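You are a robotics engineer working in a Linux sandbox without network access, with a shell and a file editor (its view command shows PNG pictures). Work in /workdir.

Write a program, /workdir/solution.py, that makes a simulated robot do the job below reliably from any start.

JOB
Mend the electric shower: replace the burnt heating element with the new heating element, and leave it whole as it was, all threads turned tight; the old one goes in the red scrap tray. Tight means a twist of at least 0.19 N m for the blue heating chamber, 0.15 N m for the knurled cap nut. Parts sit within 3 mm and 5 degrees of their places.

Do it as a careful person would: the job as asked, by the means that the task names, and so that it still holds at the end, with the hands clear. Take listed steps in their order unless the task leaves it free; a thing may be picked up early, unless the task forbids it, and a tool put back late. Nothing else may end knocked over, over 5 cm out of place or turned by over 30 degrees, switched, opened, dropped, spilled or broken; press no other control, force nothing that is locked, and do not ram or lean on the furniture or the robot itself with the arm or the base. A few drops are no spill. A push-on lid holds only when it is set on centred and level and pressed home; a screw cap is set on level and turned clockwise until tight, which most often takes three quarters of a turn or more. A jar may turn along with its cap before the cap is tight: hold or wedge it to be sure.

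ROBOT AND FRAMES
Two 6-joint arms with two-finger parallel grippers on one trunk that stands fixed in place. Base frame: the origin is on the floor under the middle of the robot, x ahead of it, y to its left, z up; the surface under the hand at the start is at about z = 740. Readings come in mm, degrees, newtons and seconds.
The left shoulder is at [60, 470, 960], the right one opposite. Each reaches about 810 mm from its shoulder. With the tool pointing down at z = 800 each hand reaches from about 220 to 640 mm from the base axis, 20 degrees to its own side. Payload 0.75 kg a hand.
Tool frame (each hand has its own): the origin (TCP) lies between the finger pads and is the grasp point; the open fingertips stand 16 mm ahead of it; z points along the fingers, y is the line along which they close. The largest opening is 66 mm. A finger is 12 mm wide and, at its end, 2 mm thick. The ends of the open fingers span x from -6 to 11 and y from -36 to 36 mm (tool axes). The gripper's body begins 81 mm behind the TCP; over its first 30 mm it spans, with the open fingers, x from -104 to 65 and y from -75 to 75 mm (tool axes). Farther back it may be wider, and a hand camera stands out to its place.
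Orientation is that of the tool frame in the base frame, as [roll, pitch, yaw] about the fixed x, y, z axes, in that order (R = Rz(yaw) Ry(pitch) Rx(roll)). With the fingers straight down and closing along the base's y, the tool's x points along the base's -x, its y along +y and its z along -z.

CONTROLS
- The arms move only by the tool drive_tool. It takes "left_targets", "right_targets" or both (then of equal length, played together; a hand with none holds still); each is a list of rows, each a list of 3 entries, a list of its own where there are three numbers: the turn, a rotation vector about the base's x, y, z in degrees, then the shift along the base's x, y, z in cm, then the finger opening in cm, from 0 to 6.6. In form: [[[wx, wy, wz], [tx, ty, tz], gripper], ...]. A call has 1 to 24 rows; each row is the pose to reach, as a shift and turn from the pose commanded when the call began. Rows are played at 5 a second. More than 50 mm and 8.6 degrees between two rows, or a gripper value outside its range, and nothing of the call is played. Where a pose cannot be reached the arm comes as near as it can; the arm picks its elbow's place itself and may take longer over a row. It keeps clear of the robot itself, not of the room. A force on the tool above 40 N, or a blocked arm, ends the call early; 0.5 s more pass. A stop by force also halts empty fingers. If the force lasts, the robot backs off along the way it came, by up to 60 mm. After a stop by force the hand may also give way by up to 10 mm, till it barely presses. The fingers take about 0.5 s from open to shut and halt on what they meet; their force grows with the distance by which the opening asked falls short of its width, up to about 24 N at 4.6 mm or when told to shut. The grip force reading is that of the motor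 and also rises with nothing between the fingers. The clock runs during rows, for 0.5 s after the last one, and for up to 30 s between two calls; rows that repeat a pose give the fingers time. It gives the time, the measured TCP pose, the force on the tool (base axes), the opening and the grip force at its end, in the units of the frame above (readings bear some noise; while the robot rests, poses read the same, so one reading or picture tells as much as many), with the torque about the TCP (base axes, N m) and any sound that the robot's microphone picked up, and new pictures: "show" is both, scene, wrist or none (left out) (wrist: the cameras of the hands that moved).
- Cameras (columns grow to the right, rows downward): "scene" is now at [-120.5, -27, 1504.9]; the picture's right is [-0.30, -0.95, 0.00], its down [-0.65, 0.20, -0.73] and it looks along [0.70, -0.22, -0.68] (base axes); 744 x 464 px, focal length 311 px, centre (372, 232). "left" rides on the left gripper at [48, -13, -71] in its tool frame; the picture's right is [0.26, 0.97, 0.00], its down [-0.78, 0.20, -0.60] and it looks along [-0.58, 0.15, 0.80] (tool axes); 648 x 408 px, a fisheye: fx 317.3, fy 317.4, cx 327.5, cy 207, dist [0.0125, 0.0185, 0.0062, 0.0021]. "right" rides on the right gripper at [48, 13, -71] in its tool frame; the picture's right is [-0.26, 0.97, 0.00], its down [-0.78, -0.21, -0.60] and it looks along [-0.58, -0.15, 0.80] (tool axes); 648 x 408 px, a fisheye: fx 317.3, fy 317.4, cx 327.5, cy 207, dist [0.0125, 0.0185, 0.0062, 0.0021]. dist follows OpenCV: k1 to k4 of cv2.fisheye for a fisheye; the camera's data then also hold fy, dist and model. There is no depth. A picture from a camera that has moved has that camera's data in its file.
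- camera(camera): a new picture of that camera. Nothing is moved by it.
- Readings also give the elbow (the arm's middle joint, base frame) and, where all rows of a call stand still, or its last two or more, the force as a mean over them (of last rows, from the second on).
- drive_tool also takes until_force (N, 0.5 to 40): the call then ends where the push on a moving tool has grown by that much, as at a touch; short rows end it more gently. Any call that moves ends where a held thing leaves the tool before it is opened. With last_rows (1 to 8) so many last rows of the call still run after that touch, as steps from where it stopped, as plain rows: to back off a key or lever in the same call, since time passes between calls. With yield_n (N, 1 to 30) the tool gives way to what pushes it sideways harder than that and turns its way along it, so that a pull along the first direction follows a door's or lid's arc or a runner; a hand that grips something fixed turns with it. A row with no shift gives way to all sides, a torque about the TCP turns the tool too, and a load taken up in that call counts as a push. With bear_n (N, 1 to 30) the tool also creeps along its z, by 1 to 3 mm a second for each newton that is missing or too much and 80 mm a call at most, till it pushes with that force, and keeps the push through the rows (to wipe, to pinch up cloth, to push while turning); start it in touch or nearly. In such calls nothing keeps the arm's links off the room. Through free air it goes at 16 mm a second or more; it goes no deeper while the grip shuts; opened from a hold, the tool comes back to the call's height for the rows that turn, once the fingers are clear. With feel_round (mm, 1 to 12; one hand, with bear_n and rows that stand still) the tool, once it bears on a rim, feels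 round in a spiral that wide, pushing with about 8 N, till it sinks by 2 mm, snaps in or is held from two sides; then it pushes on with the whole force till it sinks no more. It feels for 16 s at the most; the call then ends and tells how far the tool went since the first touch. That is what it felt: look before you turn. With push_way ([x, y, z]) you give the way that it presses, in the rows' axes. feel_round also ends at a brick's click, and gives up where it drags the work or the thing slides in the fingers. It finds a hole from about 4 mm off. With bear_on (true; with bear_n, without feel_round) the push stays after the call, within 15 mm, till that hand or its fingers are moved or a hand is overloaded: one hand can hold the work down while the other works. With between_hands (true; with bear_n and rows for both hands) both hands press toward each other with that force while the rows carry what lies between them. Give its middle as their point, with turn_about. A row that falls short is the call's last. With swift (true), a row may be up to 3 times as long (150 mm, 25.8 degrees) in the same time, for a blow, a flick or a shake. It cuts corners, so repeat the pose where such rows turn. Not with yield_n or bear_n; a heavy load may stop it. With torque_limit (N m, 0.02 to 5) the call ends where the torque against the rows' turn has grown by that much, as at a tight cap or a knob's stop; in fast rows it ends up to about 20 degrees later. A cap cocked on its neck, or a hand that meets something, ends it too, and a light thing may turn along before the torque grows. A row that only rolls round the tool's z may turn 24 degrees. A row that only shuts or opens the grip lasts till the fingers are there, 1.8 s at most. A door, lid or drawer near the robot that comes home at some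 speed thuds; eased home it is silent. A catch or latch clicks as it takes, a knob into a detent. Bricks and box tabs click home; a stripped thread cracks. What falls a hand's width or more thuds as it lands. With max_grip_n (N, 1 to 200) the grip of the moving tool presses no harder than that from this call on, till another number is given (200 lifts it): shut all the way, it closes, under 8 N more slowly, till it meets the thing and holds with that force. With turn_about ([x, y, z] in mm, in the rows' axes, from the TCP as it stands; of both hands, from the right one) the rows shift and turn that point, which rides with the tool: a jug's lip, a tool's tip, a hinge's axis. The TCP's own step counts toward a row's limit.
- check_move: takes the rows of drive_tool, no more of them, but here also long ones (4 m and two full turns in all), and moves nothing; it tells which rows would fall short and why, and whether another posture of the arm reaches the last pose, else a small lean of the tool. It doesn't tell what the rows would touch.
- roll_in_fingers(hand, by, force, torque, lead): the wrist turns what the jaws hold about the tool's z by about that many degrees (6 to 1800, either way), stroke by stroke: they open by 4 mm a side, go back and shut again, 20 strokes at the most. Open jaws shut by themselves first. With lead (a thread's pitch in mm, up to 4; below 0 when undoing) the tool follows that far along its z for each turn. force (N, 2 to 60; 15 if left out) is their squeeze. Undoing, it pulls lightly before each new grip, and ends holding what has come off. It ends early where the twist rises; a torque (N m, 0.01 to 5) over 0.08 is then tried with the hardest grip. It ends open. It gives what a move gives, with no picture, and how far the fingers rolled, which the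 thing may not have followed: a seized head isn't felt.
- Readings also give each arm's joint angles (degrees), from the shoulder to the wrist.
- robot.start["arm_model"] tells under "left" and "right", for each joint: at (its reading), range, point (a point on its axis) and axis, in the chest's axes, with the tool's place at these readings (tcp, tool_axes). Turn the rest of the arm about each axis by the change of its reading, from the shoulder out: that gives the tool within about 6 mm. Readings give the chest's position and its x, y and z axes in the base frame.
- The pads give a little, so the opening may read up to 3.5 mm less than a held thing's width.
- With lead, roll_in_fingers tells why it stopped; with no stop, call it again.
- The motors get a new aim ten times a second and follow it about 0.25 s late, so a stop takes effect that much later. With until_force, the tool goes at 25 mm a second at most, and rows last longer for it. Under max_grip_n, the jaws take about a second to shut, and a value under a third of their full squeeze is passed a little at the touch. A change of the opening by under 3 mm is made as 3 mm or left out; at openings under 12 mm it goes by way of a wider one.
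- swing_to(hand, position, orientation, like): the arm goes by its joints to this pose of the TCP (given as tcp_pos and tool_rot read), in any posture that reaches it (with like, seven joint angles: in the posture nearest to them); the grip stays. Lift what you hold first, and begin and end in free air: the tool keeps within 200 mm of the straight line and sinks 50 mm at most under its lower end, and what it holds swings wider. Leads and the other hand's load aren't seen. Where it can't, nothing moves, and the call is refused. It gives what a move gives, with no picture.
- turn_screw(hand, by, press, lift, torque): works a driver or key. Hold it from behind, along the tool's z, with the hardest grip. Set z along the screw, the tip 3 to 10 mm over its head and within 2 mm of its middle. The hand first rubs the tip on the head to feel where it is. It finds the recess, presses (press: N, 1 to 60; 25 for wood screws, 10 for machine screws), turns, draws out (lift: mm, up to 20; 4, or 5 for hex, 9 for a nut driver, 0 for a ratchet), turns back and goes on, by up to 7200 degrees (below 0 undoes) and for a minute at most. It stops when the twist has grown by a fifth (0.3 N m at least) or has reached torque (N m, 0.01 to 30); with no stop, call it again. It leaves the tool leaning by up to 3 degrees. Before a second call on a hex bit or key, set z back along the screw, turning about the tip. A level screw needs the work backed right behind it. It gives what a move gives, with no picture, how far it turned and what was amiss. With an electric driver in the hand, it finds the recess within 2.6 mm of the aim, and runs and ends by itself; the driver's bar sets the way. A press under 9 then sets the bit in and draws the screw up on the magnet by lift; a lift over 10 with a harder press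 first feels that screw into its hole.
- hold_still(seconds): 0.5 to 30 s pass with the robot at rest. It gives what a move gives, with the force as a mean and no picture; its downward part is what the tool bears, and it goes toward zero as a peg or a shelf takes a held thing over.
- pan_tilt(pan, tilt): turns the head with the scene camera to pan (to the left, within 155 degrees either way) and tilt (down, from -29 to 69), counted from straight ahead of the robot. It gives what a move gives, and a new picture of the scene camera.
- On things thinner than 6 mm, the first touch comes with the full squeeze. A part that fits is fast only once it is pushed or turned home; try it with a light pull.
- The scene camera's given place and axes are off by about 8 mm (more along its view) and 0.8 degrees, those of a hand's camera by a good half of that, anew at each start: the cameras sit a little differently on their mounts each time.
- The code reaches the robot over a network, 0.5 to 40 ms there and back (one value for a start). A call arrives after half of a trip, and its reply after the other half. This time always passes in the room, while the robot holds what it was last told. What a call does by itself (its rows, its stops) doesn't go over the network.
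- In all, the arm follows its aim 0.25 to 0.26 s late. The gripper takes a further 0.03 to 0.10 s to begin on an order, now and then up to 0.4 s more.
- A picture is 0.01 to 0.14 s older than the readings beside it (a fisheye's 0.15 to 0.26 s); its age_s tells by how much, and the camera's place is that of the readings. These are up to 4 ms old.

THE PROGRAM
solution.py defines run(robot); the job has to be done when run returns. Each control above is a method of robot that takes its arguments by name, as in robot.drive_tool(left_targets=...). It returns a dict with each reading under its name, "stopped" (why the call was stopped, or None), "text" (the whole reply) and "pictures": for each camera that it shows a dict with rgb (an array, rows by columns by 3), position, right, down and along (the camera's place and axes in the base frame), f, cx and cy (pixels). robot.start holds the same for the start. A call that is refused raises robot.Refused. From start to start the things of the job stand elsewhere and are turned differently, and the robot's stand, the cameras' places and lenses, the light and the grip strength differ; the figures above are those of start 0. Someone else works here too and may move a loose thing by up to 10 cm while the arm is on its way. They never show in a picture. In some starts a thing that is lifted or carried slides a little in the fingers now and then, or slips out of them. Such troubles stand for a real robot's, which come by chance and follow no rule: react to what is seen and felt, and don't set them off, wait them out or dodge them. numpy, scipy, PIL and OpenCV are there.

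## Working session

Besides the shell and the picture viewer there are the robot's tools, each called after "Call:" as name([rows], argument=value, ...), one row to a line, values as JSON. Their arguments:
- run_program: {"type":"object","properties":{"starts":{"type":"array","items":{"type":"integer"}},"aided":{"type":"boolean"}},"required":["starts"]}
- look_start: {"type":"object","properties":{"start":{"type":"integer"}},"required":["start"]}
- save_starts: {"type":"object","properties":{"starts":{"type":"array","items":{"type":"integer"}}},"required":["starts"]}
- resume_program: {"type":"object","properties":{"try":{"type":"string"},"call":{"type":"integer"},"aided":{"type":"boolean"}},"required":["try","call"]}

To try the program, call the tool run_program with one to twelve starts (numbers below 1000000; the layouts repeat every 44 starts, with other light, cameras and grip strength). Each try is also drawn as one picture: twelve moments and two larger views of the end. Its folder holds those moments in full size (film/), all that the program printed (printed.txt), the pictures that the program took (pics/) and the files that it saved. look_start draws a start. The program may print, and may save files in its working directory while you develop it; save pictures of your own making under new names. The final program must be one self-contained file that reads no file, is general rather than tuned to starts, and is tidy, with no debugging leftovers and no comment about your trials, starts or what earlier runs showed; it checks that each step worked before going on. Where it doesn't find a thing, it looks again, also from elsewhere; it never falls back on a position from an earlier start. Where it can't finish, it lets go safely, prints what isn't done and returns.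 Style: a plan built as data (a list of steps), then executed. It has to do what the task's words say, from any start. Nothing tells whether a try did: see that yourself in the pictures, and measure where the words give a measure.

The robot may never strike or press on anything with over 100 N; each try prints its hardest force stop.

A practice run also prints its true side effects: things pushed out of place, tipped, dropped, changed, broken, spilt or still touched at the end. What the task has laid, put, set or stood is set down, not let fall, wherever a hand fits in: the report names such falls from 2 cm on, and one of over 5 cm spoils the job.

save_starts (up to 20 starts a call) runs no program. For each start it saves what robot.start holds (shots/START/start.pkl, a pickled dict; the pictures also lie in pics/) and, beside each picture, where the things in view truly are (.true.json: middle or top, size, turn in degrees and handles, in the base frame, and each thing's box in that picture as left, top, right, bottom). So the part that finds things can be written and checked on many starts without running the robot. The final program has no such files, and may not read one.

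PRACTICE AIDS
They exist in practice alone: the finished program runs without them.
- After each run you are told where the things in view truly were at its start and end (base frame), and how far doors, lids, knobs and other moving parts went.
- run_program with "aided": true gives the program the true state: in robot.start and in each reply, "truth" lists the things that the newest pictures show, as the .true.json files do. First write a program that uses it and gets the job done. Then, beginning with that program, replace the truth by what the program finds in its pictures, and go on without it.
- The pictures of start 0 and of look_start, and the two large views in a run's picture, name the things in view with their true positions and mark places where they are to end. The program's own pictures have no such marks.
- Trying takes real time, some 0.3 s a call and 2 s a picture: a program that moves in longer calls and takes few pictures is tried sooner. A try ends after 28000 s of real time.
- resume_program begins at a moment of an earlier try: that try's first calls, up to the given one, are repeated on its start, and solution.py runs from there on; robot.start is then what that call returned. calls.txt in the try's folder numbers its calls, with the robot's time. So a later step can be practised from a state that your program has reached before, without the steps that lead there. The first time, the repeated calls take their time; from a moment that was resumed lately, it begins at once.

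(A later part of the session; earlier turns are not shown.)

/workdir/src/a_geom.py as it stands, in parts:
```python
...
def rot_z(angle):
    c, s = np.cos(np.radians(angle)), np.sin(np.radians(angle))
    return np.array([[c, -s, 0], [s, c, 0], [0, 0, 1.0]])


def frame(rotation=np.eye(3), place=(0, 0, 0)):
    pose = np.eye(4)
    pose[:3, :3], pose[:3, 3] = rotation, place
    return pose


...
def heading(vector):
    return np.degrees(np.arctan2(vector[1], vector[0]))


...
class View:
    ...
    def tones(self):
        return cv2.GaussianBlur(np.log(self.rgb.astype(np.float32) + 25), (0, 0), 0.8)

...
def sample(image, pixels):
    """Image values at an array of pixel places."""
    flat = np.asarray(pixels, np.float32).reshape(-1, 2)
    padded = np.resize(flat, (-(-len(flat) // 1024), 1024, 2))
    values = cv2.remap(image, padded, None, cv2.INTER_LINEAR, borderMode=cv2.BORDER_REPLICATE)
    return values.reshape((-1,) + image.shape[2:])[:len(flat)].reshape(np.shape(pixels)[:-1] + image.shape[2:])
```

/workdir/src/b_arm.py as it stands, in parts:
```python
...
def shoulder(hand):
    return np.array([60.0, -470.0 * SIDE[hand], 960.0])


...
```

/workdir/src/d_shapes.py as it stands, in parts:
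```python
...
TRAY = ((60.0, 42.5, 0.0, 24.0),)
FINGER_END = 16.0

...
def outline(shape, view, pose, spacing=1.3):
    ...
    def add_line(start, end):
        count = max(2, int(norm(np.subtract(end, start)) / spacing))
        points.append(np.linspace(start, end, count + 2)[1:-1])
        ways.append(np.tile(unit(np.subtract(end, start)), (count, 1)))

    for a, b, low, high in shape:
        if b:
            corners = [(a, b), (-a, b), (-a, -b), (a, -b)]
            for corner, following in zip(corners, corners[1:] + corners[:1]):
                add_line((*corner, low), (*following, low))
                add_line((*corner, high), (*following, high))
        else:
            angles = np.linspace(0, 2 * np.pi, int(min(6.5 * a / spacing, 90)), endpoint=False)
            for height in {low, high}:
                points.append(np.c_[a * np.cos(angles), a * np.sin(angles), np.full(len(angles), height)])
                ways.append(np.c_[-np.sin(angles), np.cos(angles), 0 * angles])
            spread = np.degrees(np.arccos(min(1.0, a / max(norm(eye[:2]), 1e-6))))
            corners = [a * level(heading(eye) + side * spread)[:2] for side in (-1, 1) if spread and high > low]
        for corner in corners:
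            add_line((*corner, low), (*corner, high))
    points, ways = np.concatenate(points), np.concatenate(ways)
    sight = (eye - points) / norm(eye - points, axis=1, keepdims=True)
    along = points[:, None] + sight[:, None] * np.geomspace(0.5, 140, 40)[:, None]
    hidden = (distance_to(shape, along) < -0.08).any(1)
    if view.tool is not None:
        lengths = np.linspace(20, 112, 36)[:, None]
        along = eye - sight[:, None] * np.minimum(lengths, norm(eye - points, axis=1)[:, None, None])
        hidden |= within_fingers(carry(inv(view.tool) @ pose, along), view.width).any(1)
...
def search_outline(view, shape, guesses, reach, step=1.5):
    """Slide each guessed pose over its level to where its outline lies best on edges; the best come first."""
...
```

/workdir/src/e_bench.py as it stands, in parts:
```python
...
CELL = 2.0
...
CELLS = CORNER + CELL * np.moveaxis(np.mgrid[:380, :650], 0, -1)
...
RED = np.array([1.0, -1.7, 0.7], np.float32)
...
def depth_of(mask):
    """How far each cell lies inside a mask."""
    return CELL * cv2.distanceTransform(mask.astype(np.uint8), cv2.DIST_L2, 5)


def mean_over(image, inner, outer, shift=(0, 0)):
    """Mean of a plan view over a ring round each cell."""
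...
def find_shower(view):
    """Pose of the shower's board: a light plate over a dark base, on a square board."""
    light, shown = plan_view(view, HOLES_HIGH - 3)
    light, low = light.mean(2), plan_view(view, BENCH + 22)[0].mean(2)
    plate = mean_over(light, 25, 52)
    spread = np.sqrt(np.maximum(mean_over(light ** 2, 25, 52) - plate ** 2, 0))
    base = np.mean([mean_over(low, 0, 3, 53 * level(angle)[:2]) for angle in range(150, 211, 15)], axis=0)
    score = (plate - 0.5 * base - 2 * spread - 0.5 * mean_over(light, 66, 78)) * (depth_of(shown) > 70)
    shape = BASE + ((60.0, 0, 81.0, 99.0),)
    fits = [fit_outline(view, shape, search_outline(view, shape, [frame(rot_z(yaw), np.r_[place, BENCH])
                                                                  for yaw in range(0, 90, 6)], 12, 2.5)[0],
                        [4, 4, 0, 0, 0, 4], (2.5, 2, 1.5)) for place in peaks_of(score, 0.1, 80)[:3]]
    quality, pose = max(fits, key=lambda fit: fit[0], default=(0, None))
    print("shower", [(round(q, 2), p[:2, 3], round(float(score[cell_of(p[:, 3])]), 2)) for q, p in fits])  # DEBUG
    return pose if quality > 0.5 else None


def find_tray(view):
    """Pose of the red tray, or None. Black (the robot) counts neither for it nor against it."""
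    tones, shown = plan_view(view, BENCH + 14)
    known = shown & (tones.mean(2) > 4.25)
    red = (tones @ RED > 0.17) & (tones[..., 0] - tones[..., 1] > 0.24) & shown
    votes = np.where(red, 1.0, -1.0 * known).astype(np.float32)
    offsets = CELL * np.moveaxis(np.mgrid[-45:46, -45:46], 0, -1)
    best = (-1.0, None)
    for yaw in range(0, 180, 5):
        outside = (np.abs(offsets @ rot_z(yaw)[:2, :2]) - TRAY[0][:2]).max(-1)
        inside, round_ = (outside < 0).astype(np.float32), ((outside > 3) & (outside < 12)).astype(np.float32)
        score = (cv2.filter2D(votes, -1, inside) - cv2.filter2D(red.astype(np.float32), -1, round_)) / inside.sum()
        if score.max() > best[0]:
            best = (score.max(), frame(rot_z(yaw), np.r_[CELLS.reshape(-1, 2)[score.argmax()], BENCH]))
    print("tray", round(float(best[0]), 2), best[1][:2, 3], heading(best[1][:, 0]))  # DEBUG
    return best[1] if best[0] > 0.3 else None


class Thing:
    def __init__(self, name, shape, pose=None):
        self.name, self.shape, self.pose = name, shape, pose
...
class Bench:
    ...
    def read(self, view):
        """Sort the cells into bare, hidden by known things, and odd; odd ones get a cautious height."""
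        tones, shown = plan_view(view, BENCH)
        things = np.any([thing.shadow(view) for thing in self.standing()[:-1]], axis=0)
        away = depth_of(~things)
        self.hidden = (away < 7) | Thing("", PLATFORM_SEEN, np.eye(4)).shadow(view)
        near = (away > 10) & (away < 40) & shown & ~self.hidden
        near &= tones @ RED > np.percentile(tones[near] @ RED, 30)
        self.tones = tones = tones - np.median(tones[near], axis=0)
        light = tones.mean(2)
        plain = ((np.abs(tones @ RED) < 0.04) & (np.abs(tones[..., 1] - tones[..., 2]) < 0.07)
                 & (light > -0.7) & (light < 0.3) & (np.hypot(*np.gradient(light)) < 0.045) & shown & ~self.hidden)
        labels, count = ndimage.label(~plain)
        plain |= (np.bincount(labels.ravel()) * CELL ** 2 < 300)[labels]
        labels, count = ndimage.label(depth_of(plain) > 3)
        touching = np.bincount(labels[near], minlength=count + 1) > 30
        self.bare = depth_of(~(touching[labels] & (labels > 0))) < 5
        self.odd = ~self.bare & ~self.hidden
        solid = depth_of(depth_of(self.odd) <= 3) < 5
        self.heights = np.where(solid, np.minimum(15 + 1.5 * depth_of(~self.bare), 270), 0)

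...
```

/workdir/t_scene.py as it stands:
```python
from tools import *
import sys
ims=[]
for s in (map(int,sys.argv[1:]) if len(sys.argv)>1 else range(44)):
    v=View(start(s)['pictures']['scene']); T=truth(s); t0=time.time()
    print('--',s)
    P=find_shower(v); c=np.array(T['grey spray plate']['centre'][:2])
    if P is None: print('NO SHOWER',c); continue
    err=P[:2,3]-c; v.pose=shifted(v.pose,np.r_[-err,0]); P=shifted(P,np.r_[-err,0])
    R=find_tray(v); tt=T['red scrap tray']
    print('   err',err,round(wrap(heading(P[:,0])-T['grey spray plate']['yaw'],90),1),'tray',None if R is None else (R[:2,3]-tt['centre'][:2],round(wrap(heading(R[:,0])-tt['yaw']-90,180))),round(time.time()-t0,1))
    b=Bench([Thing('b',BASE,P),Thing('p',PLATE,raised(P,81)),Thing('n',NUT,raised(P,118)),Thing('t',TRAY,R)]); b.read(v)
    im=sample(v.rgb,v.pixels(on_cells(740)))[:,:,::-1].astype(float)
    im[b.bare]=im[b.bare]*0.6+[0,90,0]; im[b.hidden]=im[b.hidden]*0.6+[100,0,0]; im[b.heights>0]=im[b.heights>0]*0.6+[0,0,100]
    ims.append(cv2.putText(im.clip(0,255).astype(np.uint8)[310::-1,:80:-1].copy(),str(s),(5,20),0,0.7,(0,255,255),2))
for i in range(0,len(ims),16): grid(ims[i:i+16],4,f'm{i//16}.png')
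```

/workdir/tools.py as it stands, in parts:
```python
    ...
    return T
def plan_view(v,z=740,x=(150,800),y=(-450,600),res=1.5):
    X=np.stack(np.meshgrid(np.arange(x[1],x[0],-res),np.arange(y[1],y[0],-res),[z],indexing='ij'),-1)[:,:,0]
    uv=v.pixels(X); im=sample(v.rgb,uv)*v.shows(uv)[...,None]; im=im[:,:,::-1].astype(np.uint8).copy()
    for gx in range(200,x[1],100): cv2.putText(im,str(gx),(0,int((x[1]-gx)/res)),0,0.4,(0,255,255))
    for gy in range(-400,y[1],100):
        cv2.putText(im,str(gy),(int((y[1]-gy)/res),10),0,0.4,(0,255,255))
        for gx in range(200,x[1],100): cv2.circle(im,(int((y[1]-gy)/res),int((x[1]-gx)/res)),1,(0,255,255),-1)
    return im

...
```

```bash
cd /workdir && sed -i 's/^def plan_view(v,z=740/def planpic(v,z=740/' tools.py && python3 t_scene.py 2>&1 | paste - - - - | tr -s ' ' | sed 's/array//g' | cut -c1-260
```

```text
<string>:595: RuntimeWarning: overflow encountered in multiply	-- 0	shower [(0.87, ([409.62, 46.69]), 0.82), (0.45, ([ 833.98, -284.57]), 0.57), (0.52, ([877.73, 395.7 ]), 0.49)]	tray 0.88 [ 416. -108.] 135.0
 err [-15.38 1.69] -0.0 tray (([-1., 2.]), 1) 1.3	-- 1	shower [(0.85, ([421.93, 46.04]), 0.82), (0.69, ([778.34, 492.38]), 0.4), (0.53, ([ 853.89, -294.21]), 0.51)]	tray 0.88 [ 364. -156.] 55.0
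 err [-3.07 1.04] 0.7 tray (([10., -3.]), 1) 1.3	-- 2	shower [(0.77, ([489.59, 210.98]), 0.7), (0.35, ([ 581.71, -604.95]), 0.5), (0.34, ([574.55, 687.73]), 0.01)]	tray 0.91 [398. -82.] 20.0
 err [14.59 15.98] 0.8 tray (([ 7., -4.]), -3) 1.2	-- 3	shower [(0.89, ([483.6 , 93.98]), 0.64), (0.43, ([815. , -76.5]), 0.59), (0.38, ([868.46, -82.2 ]), -0.04)]	tray 0.77 [486. -68.] 165.0
 err [ 8.6 -1.02] -0.7 tray (([4., 0.]), 0) 1.3	-- 4	shower [(0.9, ([438.22, 139.15]), 0.75), (0.02, ([130.64, -76.96]), 0.43), (0.35, ([ 555.56, -606.96]), 0.32)]	tray 0.84 [366. -20.] 59.99999999999999
 err [13.22 -5.85] 1.0 tray (([10., -4.]), 2) 1.2	-- 5	shower [(0.87, ([439.6, 49.4]), 0.74), (0.48, ([766.07, -64.98]), 0.35), (0.03, ([ 133.39, -194.77]), 0.33)]	tray 0.85 [ 366. -174.] 55.0
 err [14.6 4.4] -0.1 tray (([-5., 4.]), 2) 1.2	-- 6	shower [(0.63, ([277.69, 273.07]), 0.77), (0.43, ([560.59, 705.21]), 0.21), (0.22, ([ 246.54, -234.3 ]), 0.33)]	tray 0.87 [412. 98.] 85.0
 err [ 8.69 11.07] 0.5 tray (([10., 1.]), -2) 1.2	-- 7	shower [(0.88, ([433.96, 92.67]), 0.72), (0.03, ([ 131.8 , -121.48]), 0.43), (0.48, ([840.37, 4.5 ]), 0.22)]	tray 0.93 [ 322. -160.] 14.999999999999998
 err [ 8.96 -2.33] 0.3 tray (([4., 4.]), 0) 1.3	-- 8	shower [(0.85, ([469.65, 88.05]), 0.78), (0.36, ([ 863.51, -468.49]), 0.38), (0.48, ([ 870.2, -292.9]), 0.47)]	tray 0.89 [ 478. -122.] 75.0
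 err [-5.35 -6.95] 0.1 tray (([7., 0.]), 1) 1.2	-- 9	shower [(0.91, ([446.83, 37.36]), 0.81), (0.32, ([888.94, 537.39]), 0.54), (0.32, ([ 884.49, -516.06]), 0.42)]	tray 0.75 [ 376. -214.] 25.000000000000004
 err [21.83 -7.64] 0.5 tray (([ 8., -8.]), -1) 1.2	-- 10	shower [(0.91, ([432.52, 45.27]), 0.81), (0.59, ([ 879.17, -525.16]), 0.51), (0.3, ([ 112.97, -463.34]), 0.4)]	tray 0.8 [ 510. -100.] 0.0
 err [7.52 0.27] -0.2 tray (([19., -5.]), -2) 1.2	-- 11	shower [(0.86, ([417.13, 48.27]), 0.82), (0.56, ([ 744.7 , -172.92]), 0.35), (0.53, ([878.32, 224.71]), 0.54)]	tray 0.89 [ 364. -140.] 70.0
 err [-7.87 3.27] -1.2 tray (([2., 1.]), -2) 1.3	-- 12	shower [(0.88, ([482.83, 107.7 ]), 0.76), (0.42, ([882.67, 302.02]), 0.25), (0.46, ([ 885.42, -528.07]), 0.37)]	tray 0.83 [ 460. -104.] 115.0
 err [ 7.83 12.7 ] -0.3 tray (([7., 0.]), -2) 1.3	-- 13	shower [(0.83, ([381.34, -2.14]), 0.8), (0.37, ([790.04, 356.19]), 0.49), (0.53, ([850.74, 95.18]), 0.39)]	tray 0.83 [ 328. -178.] 115.0
 err [6.34 2.86] 0.4 tray (([12., -5.]), 1) 1.2	-- 14	shower [(0.71, ([868.97, 534.52]), 0.48), (0.9, ([483.61, 84.94]), 0.64), (0.51, ([ 889.78, -546.89]), 0.6)]	tray 0.82 [ 388. -212.] 10.0
 err [ 8.61 -10.06] -0.5 tray (([-7., -2.]), -2) 1.2	-- 15	shower [(0.89, ([430.14, 127.73]), 0.71), (0.53, ([810.21, 273.38]), 0.45), (0.48, ([ 864.32, -274.52]), 0.36)]	tray 0.88 [ 452. -146.] 175.0
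 err [ 5.14 -17.27] 0.4 tray (([7., 2.]), -4) 1.3	-- 16	shower [(0.89, ([430.38, 42.62]), 0.82), (0.44, ([ 827.67, -249.17]), 0.4), (0.28, ([866.78, 637.3 ]), 0.45)]	tray 0.58 [ 384. -122.] 0.0
 err [ 5.38 -2.38] -0.1 tray (([-2., -2.]), -3) 1.3	-- 17	shower [(0.88, ([382.92, 16.46]), 0.67), (0.49, ([810.14, 122.78]), 0.37), (0.25, ([ 115.3 , -445.58]), 0.35)]	tray 0.83 [ 360. -264.] 85.0
 err [ 7.92 21.46] 0.7 tray (([ 7., -2.]), -4) 1.3	-- 18	shower [(0.84, ([479.02, 134.89]), 0.7), (0.46, ([850.78, -75.81]), 0.5), (0.21, ([ 117.21, -486.99]), 0.51)]	tray 0.88 [ 554. -138.] 5.0
 err [ 4.02 -10.11] -0.3 tray (([ 7., -2.]), -4) 1.2	-- 19	shower [(0.84, ([414.47, 55.23]), 0.85), (0.52, ([885.85, 496.51]), 0.61), (0.39, ([839.16, 645.85]), 0.29)]	tray 0.75 [ 416. -130.] 5.0
 err [-10.53 10.23] -0.3 tray (([-1., 2.]), 2) 1.3	-- 20	shower [(0.87, ([419.23, 46.24]), 0.82), (0.44, ([ 884.94, -539.5 ]), 0.69), (0.51, ([770.14, 147.78]), 0.25)]	tray 0.85 [ 372. -146.] 115.0
 err [-5.77 1.24] -0.0 tray (([ 0., -1.]), 1) 1.2	-- 21	shower [(0.86, ([478.1 , 101.75]), 0.71), (0.56, ([780.23, 482.68]), 0.36), (0.44, ([ 869.84, -437.53]), 0.2)]	tray 0.88 [478. -78.] 40.0
 err [3.1 6.75] 0.9 tray (([5., 3.]), 2) 1.3	-- 22	shower [(0.88, ([425.2 , 100.01]), 0.82), (0.35, ([ 804.68, -129.03]), 0.45), (0.53, ([793.09, 234.41]), 0.21)]	tray 0.89 [ 372. -202.] 95.0
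 err [0.2 5.01] 0.3 tray (([6., 0.]), -2) 1.2	-- 23	shower [(0.83, ([474.35, 126.81]), 0.69), (0.49, ([838.86, 295.65]), 0.38), (0.46, ([826.24, -38.78]), 0.09)]	tray 0.91 [502. -64.] 165.0
 err [-0.65 31.81] 0.3 tray (([ 9., -2.]), 0) 1.3	-- 24	shower [(0.89, ([480.78, 94.98]), 0.82), (0.45, ([ 837.84, -322.28]), 0.46), (0.2, ([ 855.55, -544.92]), 0.25)]	tray 0.83 [ 472. -102.] 25.000000000000004
 err [ 5.78 -0.02] -0.2 tray (([-7., -1.]), -2) 1.3	-- 25	shower [(0.85, ([443.66, 145.26]), 0.79), (0.57, ([848.24, -40.72]), 0.34), (0.1, ([ 138.15, -155.61]), 0.35)]	tray 0.87 [ 372. -138.] 25.000000000000004
 err [18.66 0.26] 0.1 tray (([ 3., -2.]), -4) 1.1	-- 26	shower [(0.87, ([418.48, 59.72]), 0.76), (0.39, ([ 770.35, -110.66]), 0.39), (0.2, ([108.48, 486.52]), 0.38)]	tray 0.79 [ 442. -126.] 95.0
 err [-6.52 14.72] 0.5 tray (([ 9., -1.]), 0) 1.3	-- 27	shower [(0.69, ([432.08, 45.13]), 0.68), (0.58, ([805.86, 419.79]), 0.42), (0.7, ([ 866.01, -171.96]), 0.43)]	tray 0.0 [614. 576.] 45.0
 err [ 441.01 -216.96] -1.7 tray None 1.2	-- 28	shower [(0.55, ([876.53, 579.46]), 0.72), (0.87, ([531.51, 140.91]), 0.75), (0.43, ([ 885.55, -373.65]), 0.45)]	tray 0.74 [472. -56.] 45.0
 err [ 6.51 -4.09] -0.5 tray (([-12., 0.]), -1) 1.2	-- 29	shower [(0.87, ([509.33, 197.08]), 0.72), (0.22, ([ 164.87, -418.05]), 0.48), (0.16, ([ 108.65, -475.56]), 0.47)]	tray 0.88 [530. 12.] 14.999999999999998
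 err [-15.67 2.08] 0.9 tray (([-3., -2.]), 0) 1.1	-- 30	shower [(0.89, ([424.7, 40. ]), 0.77), (0.45, ([804.15, 425.37]), 0.6), (0.51, ([873.13, 76.91]), 0.52)]	tray 0.87 [ 424. -162.] 175.0
 err [-0.3 -5. ] 0.2 tray (([ 7., -2.]), -4) 1.1	-- 31	shower [(0.9, ([525.47, 136.67]), 0.72), (0.5, ([869.65, -67.25]), 0.48), (0.56, ([774.51, -71.77]), 0.26)]	tray 0.84 [500. -42.] 119.99999999999999
 err [ 0.47 -8.33] -0.1 tray (([-7., 0.]), -1) 1.2	-- 32	shower [(0.86, ([434.06, 60.21]), 0.85), (0.52, ([875.32, 148.59]), 0.44), (0.04, ([ 130.64, -220.31]), 0.34)]	tray 0.89 [ 378. -194.] 125.00000000000001
 err [ 9.06 15.21] 0.5 tray (([ 6., -1.]), 1) 1.2	-- 33	shower [(0.87, ([423.3 , 106.27]), 0.73), (0.4, ([606.27, -12.76]), -0.22), (0.05, ([ 123.56, -206.24]), 0.23)]	tray 0.63 [ 402. -144.] 125.00000000000001
 err [-1.7 11.27] 0.2 tray (([-2., 1.]), 1) 1.2	-- 34	shower [(0.23, ([ 863.86, -592.06]), 0.62), (0.33, ([883.73, 696.62]), 0.57), (0.47, ([842.12, 123.64]), 0.38)]	NO SHOWER [475. 95.]
-- 35	shower [(0.87, ([543.56, 154.62]), 0.65), (0.38, ([801.17, 689.52]), 0.41), (0.26, ([ 840.03, -580.62]), 0.32)]	tray 0.83 [508. -40.] 110.0	 err [18.56 9.62] 0.2 tray (([-7., -2.]), -3) 1.1
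-- 36	shower [(0.87, ([513.82, 137.82]), 0.71), (0.39, ([ 879.48, -457.32]), 0.39), (0.49, ([ 864.59, -280.49]), 0.36)]	tray 0.89 [462. -18.] 10.0	 err [-11.18 -7.18] -0.4 tray (([-7., 2.]), 0) 1.3
-- 37	shower [(0.84, ([423.76, 41.2 ]), 0.71), (0.5, ([871.45, 211.56]), 0.1), (0.51, ([768.26, -99.84]), 0.29)]	tray 0.94 [ 396. -106.] 14.999999999999998	 err [-1.24 -3.8 ] 0.9 tray (([6., 2.]), 1) 1.2
-- 38	shower [(0.85, ([464.43, 193.67]), 0.85), (0.24, ([ 821.17, -259.97]), 0.45), (0.32, ([883.18, -79.65]), 0.28)]	tray 0.95 [406. -34.] 170.0	 err [-10.57 -1.33] 0.6 tray (([5., 1.]), 3) 1.3
-- 39	shower [(0.9, ([377.73, -0.45]), 0.81), (0.45, ([867.5, 380.5]), 0.61), (0.45, ([859.7 , 556.02]), 0.3)]	tray 0.86 [ 402. -196.] 45.0	 err [2.73 4.55] -0.1 tray (([ 5., -4.]), 4) 1.3
-- 40	shower [(0.88, ([435.19, 87.9 ]), 0.81), (0.05, ([ 131.55, -239.99]), 0.34), (0.47, ([ 810.72, -131.6 ]), 0.29)]	tray 0.87 [294. 52.] 85.0	 err [10.19 -7.1 ] -0.0 tray (([-3., 2.]), -3) 1.3
-- 41	shower [(0.86, ([406.86, 147.47]), 0.82), (0.36, ([ 865.54, -426.45]), 0.47), (0.49, ([827.39, 484.16]), 0.04)]	tray 0.9 [342. -90.] 65.0	 err [-18.14 2.47] -0.2 tray (([-2., 3.]), 0) 1.3
-- 42	shower [(0.9, ([482.87, 153.21]), 0.71), (0.3, ([573.9 , 705.67]), 0.28), (0.25, ([ 877.57, -555.29]), 0.32)]	tray 0.92 [534. -92.] 160.0	 err [7.87 8.21] 0.4 tray (([12., -3.]), -1) 1.3
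-- 43	shower [(0.77, ([485.8 , 103.82]), 0.79), (0.32, ([ 879.89, -538.96]), 0.37), (0.52, ([856.88, -13.02]), 0.23)]	tray 0.84 [ 468. -170.] 40.0	 err [10.8 8.82] 0.2 tray (([13., -6.]), -1) 1.4
```

View /workdir/m0.png

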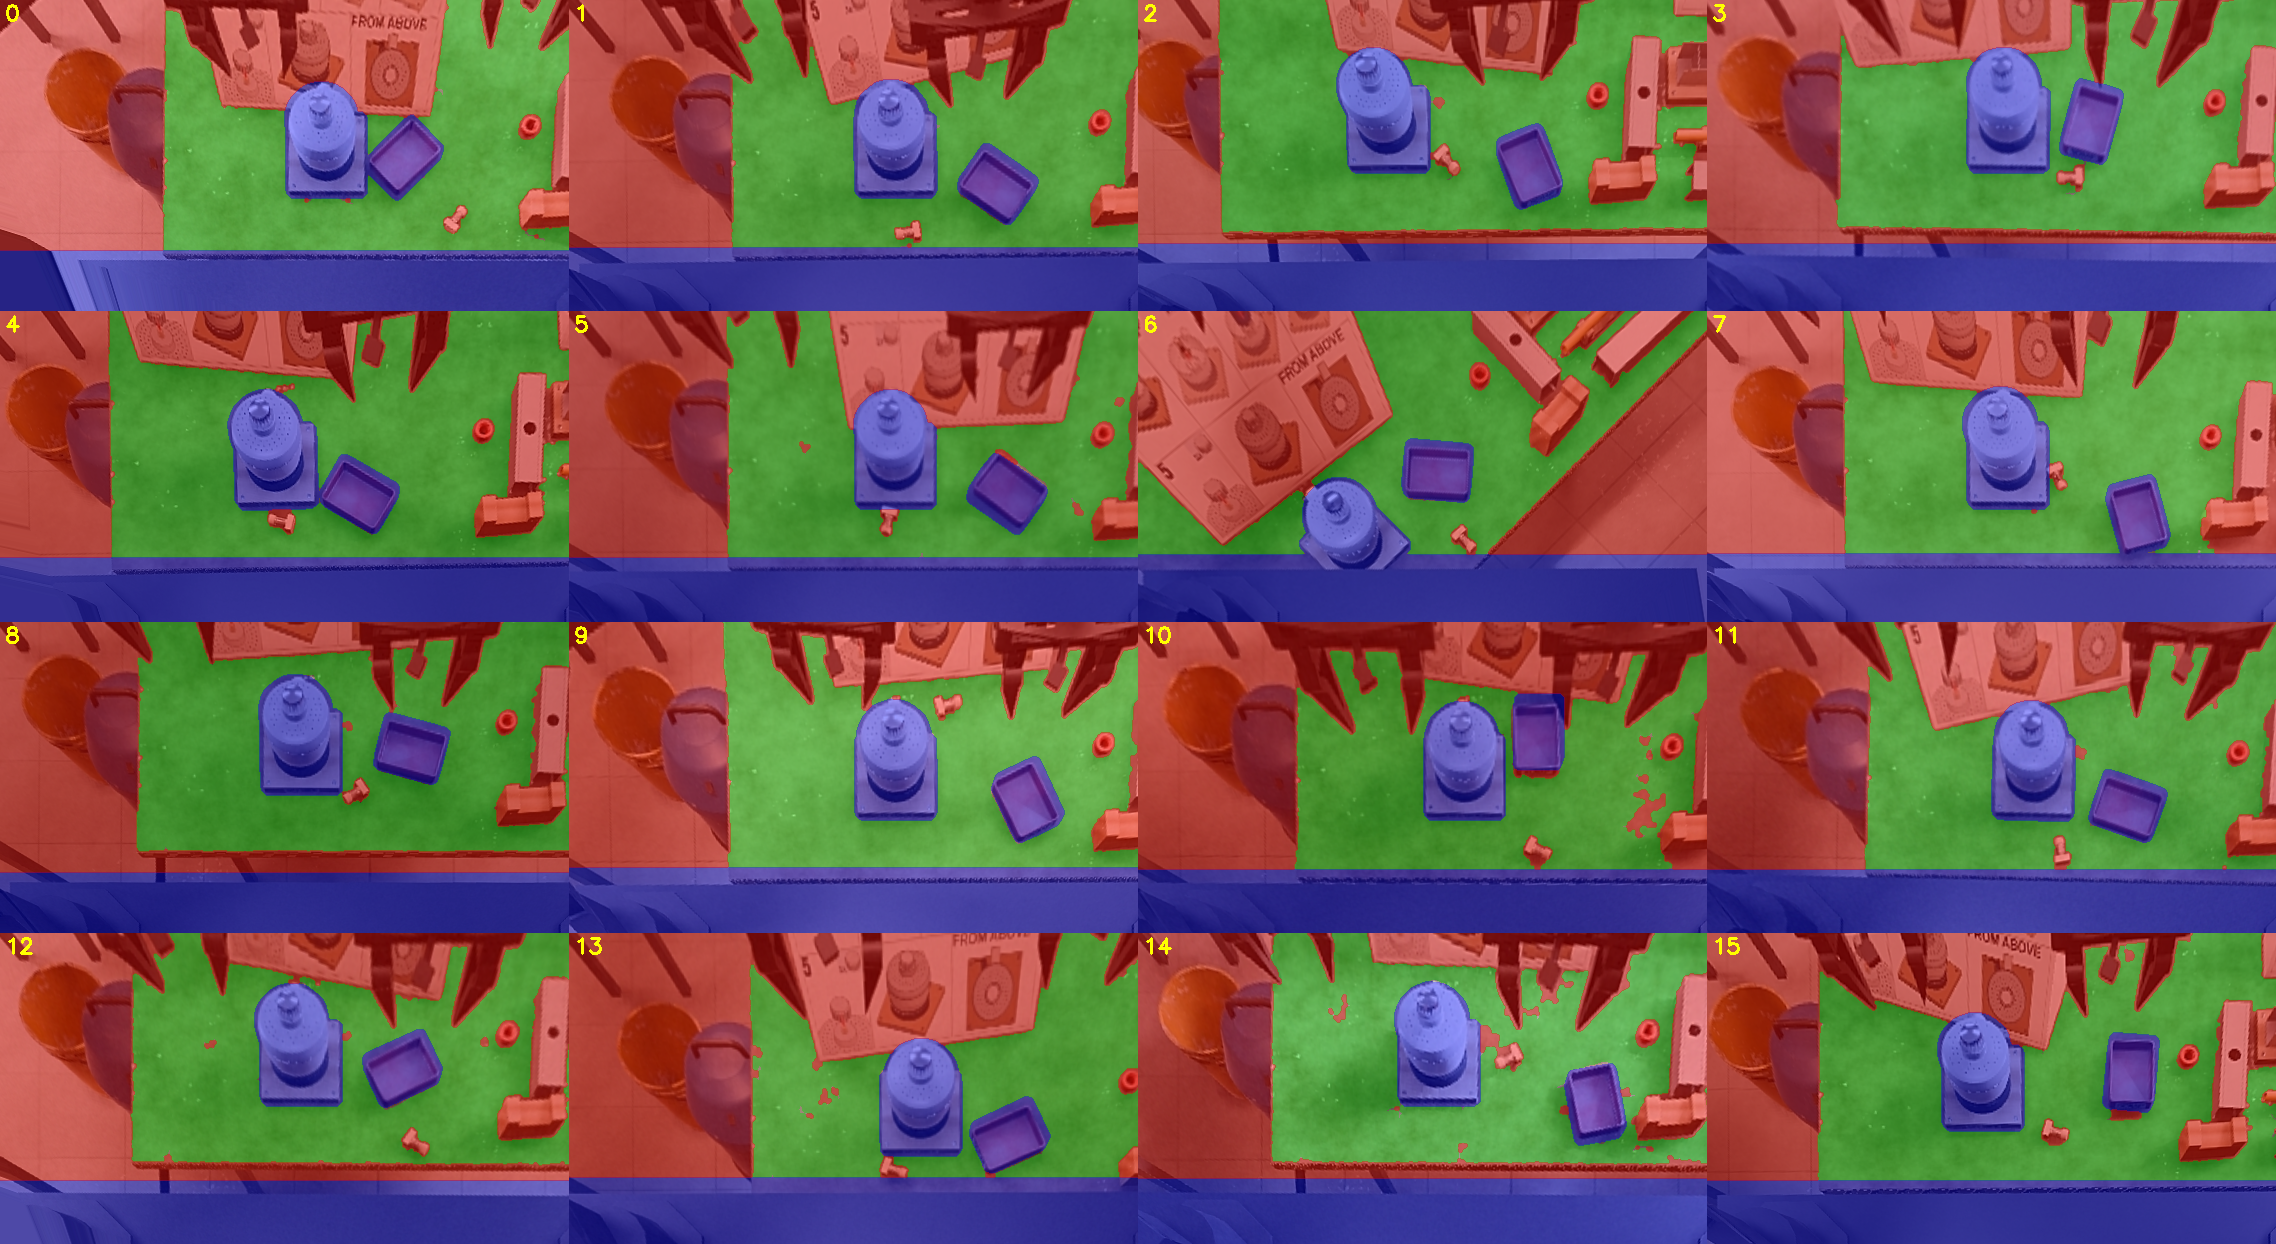

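```bash
cd /workdir && python3 - <<'E'
import re
s=open('src/e_bench.py').read()
s=s.replace('''    score = (plate - 0.5 * base - 2 * spread - 0.5 * mean_over(light, 66, 78)) * (depth_of(shown) > 70)
''','''    within_reach = (norm(CELLS - shoulder("left")[:2], axis=2) < 660) & (CELLS[..., 0] > 220) & (depth_of(shown) > 70)
    score = (plate - 0.5 * base - 2 * spread - 0.5 * mean_over(light, 66, 78)) * within_reach
''')
s=s.replace('''    print("tray", round(float(best[0]), 2), best[1][:2, 3], heading(best[1][:, 0]))  # DEBUG
    return best[1] if best[0] > 0.3 else None
''','''    print("tray", round(float(best[0]), 2), best[1][:2, 3], heading(best[1][:, 0]))  # DEBUG
    if best[0] < 0.3:
        return None
    guesses = [best[1] @ frame(rot_z(yaw)) for yaw in (0, -3, 3, -6, 6)]
    return search_outline(view, TRAY_RIM, guesses, 16, 2)[0]
''')
s=s.replace('''        light = tones.mean(2)
        plain = ((np.abs(tones @ RED) < 0.04) & (np.abs(tones[..., 1] - tones[..., 2]) < 0.07)
                 & (light > -0.7) & (light < 0.3) & (np.hypot(*np.gradient(light)) < 0.045) & shown & ~self.hidden)
        labels, count = ndimage.label(~plain)
        plain |= (np.bincount(labels.ravel()) * CELL ** 2 < 300)[labels]
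''','''        light = tones.mean(2)
        edge = norm(np.hypot(*np.gradient(tones, axis=(0, 1))), axis=2) > 0.075
        plain = ((np.abs(tones @ RED) < 0.045) & (np.abs(tones[..., 1] - tones[..., 2]) < 0.07)
                 & (light > -0.7) & (light < 0.35) & ~edge & shown & ~self.hidden)
        labels, count = ndimage.label(~plain & ~self.hidden)
        area, edges = (np.bincount(labels.ravel(), weights) * CELL ** 2 for weights in (None, edge.ravel()))
        plain |= ((area < 5000) & (edges < 300))[labels] & (labels > 0)
''')
open('src/e_bench.py','w').write(s)
s=open('src/d_shapes.py').read()
s=s.replace('FINGER_END = 16.0','TRAY_RIM = ((59.5, 42.0, 24.0, 24.0),)\nFINGER_END = 16.0')
s=s.replace('''                add_line((*corner, low), (*following, low))
                add_line((*corner, high), (*following, high))
''','''                for height in {low, high}:
                    add_line((*corner, height), (*following, height))
''').replace(''' for side in (-1, 1) if spread and high > low]
        for corner in corners:
''',''' for side in (-1, 1) if spread]
        for corner in corners if high > low else ():
''')
open('src/d_shapes.py','w').write(s)
s=open('src/a_geom.py').read()
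s=s.replace("padded = np.resize(flat, (-(-len(flat) // 1024), 1024, 2))","padded = np.resize(np.clip(flat, -9, 9999), (-(-len(flat) // 1024), 1024, 2))")
open('src/a_geom.py','w').write(s)
E
python3 t_scene.py 2>&1 | grep -v '^tray' | paste - - - | tr -s ' ' | sed 's/array//g' | cut -c1-260
```

```text
<string>:596: RuntimeWarning: overflow encountered in multiply	-- 0	shower [(0.87, ([409.62, 46.69]), 0.82), (0.39, ([519.06, 571.49]), -0.03), (0.49, ([610.14, 385.64]), -0.12)]
 err [-15.38 1.69] -0.0 tray (([-5., 2.]), -2) 1.3	-- 1	shower [(0.85, ([421.93, 46.04]), 0.82), (0.16, ([232.77, 386.76]), 0.22), (0.27, ([286.56, 596.59]), 0.07)]
 err [-3.07 1.04] 0.7 tray (([0., 1.]), 1) 1.3	-- 2	shower [(0.77, ([489.59, 210.98]), 0.7), (0.34, ([574.55, 687.73]), 0.01), (0.19, ([236.76, 547.87]), 0.16)]
 err [14.59 15.98] 0.8 tray (([ 1., -4.]), 0) 1.3	-- 3	shower [(0.89, ([483.6 , 93.98]), 0.64), (0.4, ([660.31, 439.36]), 0.41), (0.31, ([ 318.16, -132.84]), 0.3)]
 err [ 8.6 -1.02] -0.7 tray (([-4., -2.]), -3) 1.3	-- 4	shower [(0.9, ([438.22, 139.15]), 0.75), (0.51, ([704.18, 482.06]), 0.24), (0.2, ([229.97, 464.36]), 0.0)]
 err [13.22 -5.85] 1.0 tray (([ 2., -4.]), 2) 1.3	-- 5	shower [(0.87, ([439.6, 49.4]), 0.74), (0.15, ([245.11, 392.51]), 0.2), (0.24, ([556.61, 598.41]), -0.32)]
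 err [14.6 4.4] -0.1 tray (([-3., -2.]), -1) 1.3	-- 6	shower [(0.63, ([277.69, 273.07]), 0.77), (0.43, ([560.59, 705.21]), 0.21), (0.47, ([313.43, 480.82]), 0.16)]
 err [ 8.69 11.07] 0.5 tray (([ 0., -1.]), 1) 1.3	-- 7	shower [(0.88, ([433.96, 92.67]), 0.72), (0.18, ([242.74, 418.92]), 0.23), (0.18, ([240.13, 522.04]), 0.14)]
 err [ 8.96 -2.33] 0.3 tray (([-2., 4.]), 0) 1.3	-- 8	shower [(0.85, ([469.65, 88.05]), 0.78), (0.29, ([219.5 , 456.92]), 0.0), (0.39, ([290.11, 206.69]), 0.09)]
 err [-5.35 -6.95] 0.1 tray (([-3., 2.]), 1) 1.2	-- 9	shower [(0.91, ([446.83, 37.36]), 0.81), (0.18, ([283.06, 275.21]), 0.14), (0.4, ([648.21, 421.07]), -0.24)]
 err [21.83 -7.64] 0.5 tray (([0., 0.]), -1) 1.3	-- 10	shower [(0.91, ([432.52, 45.27]), 0.81), (0.46, ([655.77, 563.37]), 0.05), (0.36, ([ 272.7 , -148.95]), 0.18)]
 err [7.52 0.27] -0.2 tray (([ 3., -1.]), -2) 1.2	-- 11	shower [(0.86, ([417.13, 48.27]), 0.82), (0.26, ([265.33, 274.13]), 0.08), (0.34, ([234.15, 410.01]), 0.09)]
 err [-7.87 3.27] -1.2 tray (([-6., 5.]), -2) 1.2	-- 12	shower [(0.88, ([482.83, 107.7 ]), 0.76), (0.33, ([643.38, 700.95]), 0.31), (0.5, ([683.56, 584.25]), 0.11)]
 err [ 7.83 12.7 ] -0.3 tray (([-3., 0.]), 1) 1.3	-- 13	shower [(0.83, ([381.34, -2.14]), 0.8), (0.31, ([309.05, 702.11]), 0.16), (0.31, ([614.74, 687.71]), 0.17)]
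 err [6.34 2.86] 0.4 tray (([-2., -1.]), 1) 1.2	-- 14	shower [(0.9, ([483.61, 84.94]), 0.64), (0.33, ([301.41, -45.27]), 0.05), (0.46, ([458.84, 250.38]), 0.23)]
 err [ 8.61 -10.06] -0.5 tray (([-3., 0.]), -2) 1.2	-- 15	shower [(0.89, ([430.14, 127.73]), 0.71), (0.29, ([573.18, 689.83]), 0.25), (0.23, ([244.22, 405.48]), 0.13)]
 err [ 5.14 -17.27] 0.4 tray (([1., 4.]), -1) 1.2	-- 16	shower [(0.89, ([430.38, 42.62]), 0.82), (0.36, ([704.78, 446.53]), 0.19), (0.15, ([271.94, 275.99]), 0.15)]
 err [ 5.38 -2.38] -0.1 tray (([0., 0.]), 0) 1.3	-- 17	shower [(0.88, ([382.92, 16.46]), 0.67), (0.32, ([591.6 , 384.55]), 0.27), (0.34, ([308.54, 708.43]), 0.19)]
 err [ 7.92 21.46] 0.7 tray (([-1., 2.]), 2) 1.3	-- 18	shower [(0.84, ([479.02, 134.89]), 0.7), (0.28, ([613.96, 701.05]), 0.26), (0.43, ([289.05, 220.71]), 0.1)]
 err [ 4.02 -10.11] -0.3 tray (([-1., 0.]), -1) 1.3	-- 19	shower [(0.84, ([414.47, 55.23]), 0.85), (0.14, ([260.46, 279.46]), 0.16), (0.14, ([246.37, 198.24]), 0.03)]
 err [-10.53 10.23] -0.3 tray (([-3., 2.]), 2) 1.3	-- 20	shower [(0.87, ([419.23, 46.24]), 0.82), (0.48, ([715.02, 466.12]), -0.06), (0.24, ([229.17, 411.73]), 0.17)]
 err [-5.77 1.24] -0.0 tray (([-2., 1.]), -2) 1.3	-- 21	shower [(0.86, ([478.1 , 101.75]), 0.71), (0.29, ([320.43, 194.25]), 0.1), (0.32, ([299.52, 311.95]), -0.08)]
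 err [3.1 6.75] 0.9 tray (([-1., 5.]), -1) 1.3	-- 22	shower [(0.88, ([425.2 , 100.01]), 0.82), (0.14, ([234.19, 432.92]), 0.24), (0.34, ([579.73, 524.47]), 0.04)]
 err [0.2 5.01] 0.3 tray (([-2., 4.]), 1) 1.3	-- 23	shower [(0.83, ([474.35, 126.81]), 0.69), (0.28, ([208.39, 500.5 ]), 0.0), (0.33, ([576.42, 695.66]), 0.19)]
 err [-0.65 31.81] 0.3 tray (([-1., -2.]), 0) 1.3	-- 24	shower [(0.89, ([480.78, 94.98]), 0.82), (0.3, ([648.52, 706.91]), 0.07), (0.31, ([225. , 469.82]), 0.19)]
 err [ 5.78 -0.02] -0.2 tray (([-3., -1.]), -2) 1.4	-- 25	shower [(0.85, ([443.66, 145.26]), 0.79), (0.46, ([647.24, 232.55]), 0.23), (0.26, ([264.38, 476.11]), 0.18)]
 err [18.66 0.26] 0.1 tray (([-3., -2.]), -1) 1.4	-- 26	shower [(0.87, ([418.48, 59.72]), 0.76), (0.23, ([224.38, 410.82]), 0.23), (0.51, ([634.29, 167.02]), 0.08)]
 err [-6.52 14.72] 0.5 tray (([-1., 1.]), 3) 1.3	-- 27	shower [(0.69, ([432.08, 45.13]), 0.68), (0.22, ([271.06, 282.15]), 0.18), (0.3, ([264.26, 161.1 ]), 0.17)]
 err [7.08 0.13] -0.5 tray (([-3., -5.]), 1) 1.3	-- 28	shower [(0.87, ([531.51, 140.91]), 0.75), (0.2, ([353.38, 358.02]), 0.12), (0.28, ([621.19, 709.15]), 0.15)]
 err [ 6.51 -4.09] -0.5 tray (([-6., 2.]), -1) 1.2	-- 29	shower [(0.87, ([509.33, 197.08]), 0.72), (0.25, ([322.46, 390.88]), 0.05), (0.21, ([348.53, -53.7 ]), 0.2)]
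 err [-15.67 2.08] 0.9 tray (([-1., 2.]), 0) 1.1	-- 30	shower [(0.89, ([424.7, 40. ]), 0.77), (0.27, ([232.38, 408.56]), 0.28), (0.21, ([232.73, 517.4 ]), 0.2)]
 err [-0.3 -5. ] 0.2 tray (([-1., 0.]), 2) 1.2	-- 31	shower [(0.9, ([525.47, 136.67]), 0.72), (0.35, ([338.06, 346.62]), 0.13), (0.3, ([598.74, 694.91]), 0.2)]
 err [ 0.47 -8.33] -0.1 tray (([-5., 2.]), 2) 1.2	-- 32	shower [(0.86, ([434.06, 60.21]), 0.85), (0.26, ([236.19, 406.56]), 0.27), (0.23, ([295.07, 613. ]), 0.06)]
 err [ 9.06 15.21] 0.5 tray (([0., 1.]), 1) 1.2	-- 33	shower [(0.87, ([423.3 , 106.27]), 0.73), (0.21, ([233.61, 441.88]), 0.27), (0.27, ([565.76, 694. ]), 0.15)]
 err [-1.7 11.27] 0.2 tray (([-4., 1.]), 1) 1.2	-- 34	shower [(0.28, ([292.38, 201.51]), 0.25), (0.48, ([678.06, 438.7 ]), -0.03), (0.37, ([301.12, 313.86]), -0.05)]
NO SHOWER [475. 95.]	-- 35	shower [(0.87, ([543.56, 154.62]), 0.65), (0.49, ([692. , 618.66]), 0.12), (0.33, ([342.36, 239.12]), 0.25)]
 err [18.56 9.62] 0.2 tray (([-3., 0.]), 0) 1.3	-- 36	shower [(0.87, ([513.82, 137.82]), 0.71), (0.31, ([331.98, 350.01]), 0.02), (0.31, ([ 350.86, -121.76]), 0.23)]
 err [-11.18 -7.18] -0.4 tray (([-3., 2.]), 0) 1.2	-- 37	shower [(0.84, ([423.76, 41.2 ]), 0.71), (0.22, ([233.8 , 399.13]), 0.26), (0.38, ([538.31, 388.04]), 0.18)]
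 err [-1.24 -3.8 ] 0.9 tray (([0., 2.]), 1) 1.3	-- 38	shower [(0.85, ([464.43, 193.67]), 0.85), (0.29, ([583.39, 680.67]), -0.19), (0.26, ([305.54, 288.67]), 0.19)]
 err [-10.57 -1.33] 0.6 tray (([-1., 1.]), 0) 1.2	-- 39	shower [(0.9, ([377.73, -0.45]), 0.81), (0.35, ([554.76, 352.17]), 0.29), (0.27, ([703.11, 667.33]), 0.0)]
 err [2.73 4.55] -0.1 tray (([-3., 2.]), 1) 1.3	-- 40	shower [(0.88, ([435.19, 87.9 ]), 0.81), (0.27, ([246.95, 428.33]), 0.23), (0.37, ([623.81, 704.06]), 0.02)]
 err [10.19 -7.1 ] -0.0 tray (([-1., 0.]), -3) 1.3	-- 41	shower [(0.86, ([406.86, 147.47]), 0.82), (0.35, ([552.22, 707.76]), 0.4), (0.24, ([257.81, 255.29]), -0.03)]
 err [-18.14 2.47] -0.2 tray (([-6., 3.]), 0) 1.3	-- 42	shower [(0.9, ([482.87, 153.21]), 0.71), (0.3, ([573.9 , 705.67]), 0.28), (0.28, ([319.82, -51.12]), 0.22)]
 err [7.87 8.21] 0.4 tray (([ 0., -1.]), -1) 1.3	-- 43	shower [(0.77, ([485.8 , 103.82]), 0.79), (0.44, ([293.26, 187.82]), 0.09), (0.37, ([449.11, 271.37]), 0.08)]
 err [10.8 8.82] 0.2 tray (([ 1., -2.]), 2) 1.3		
```

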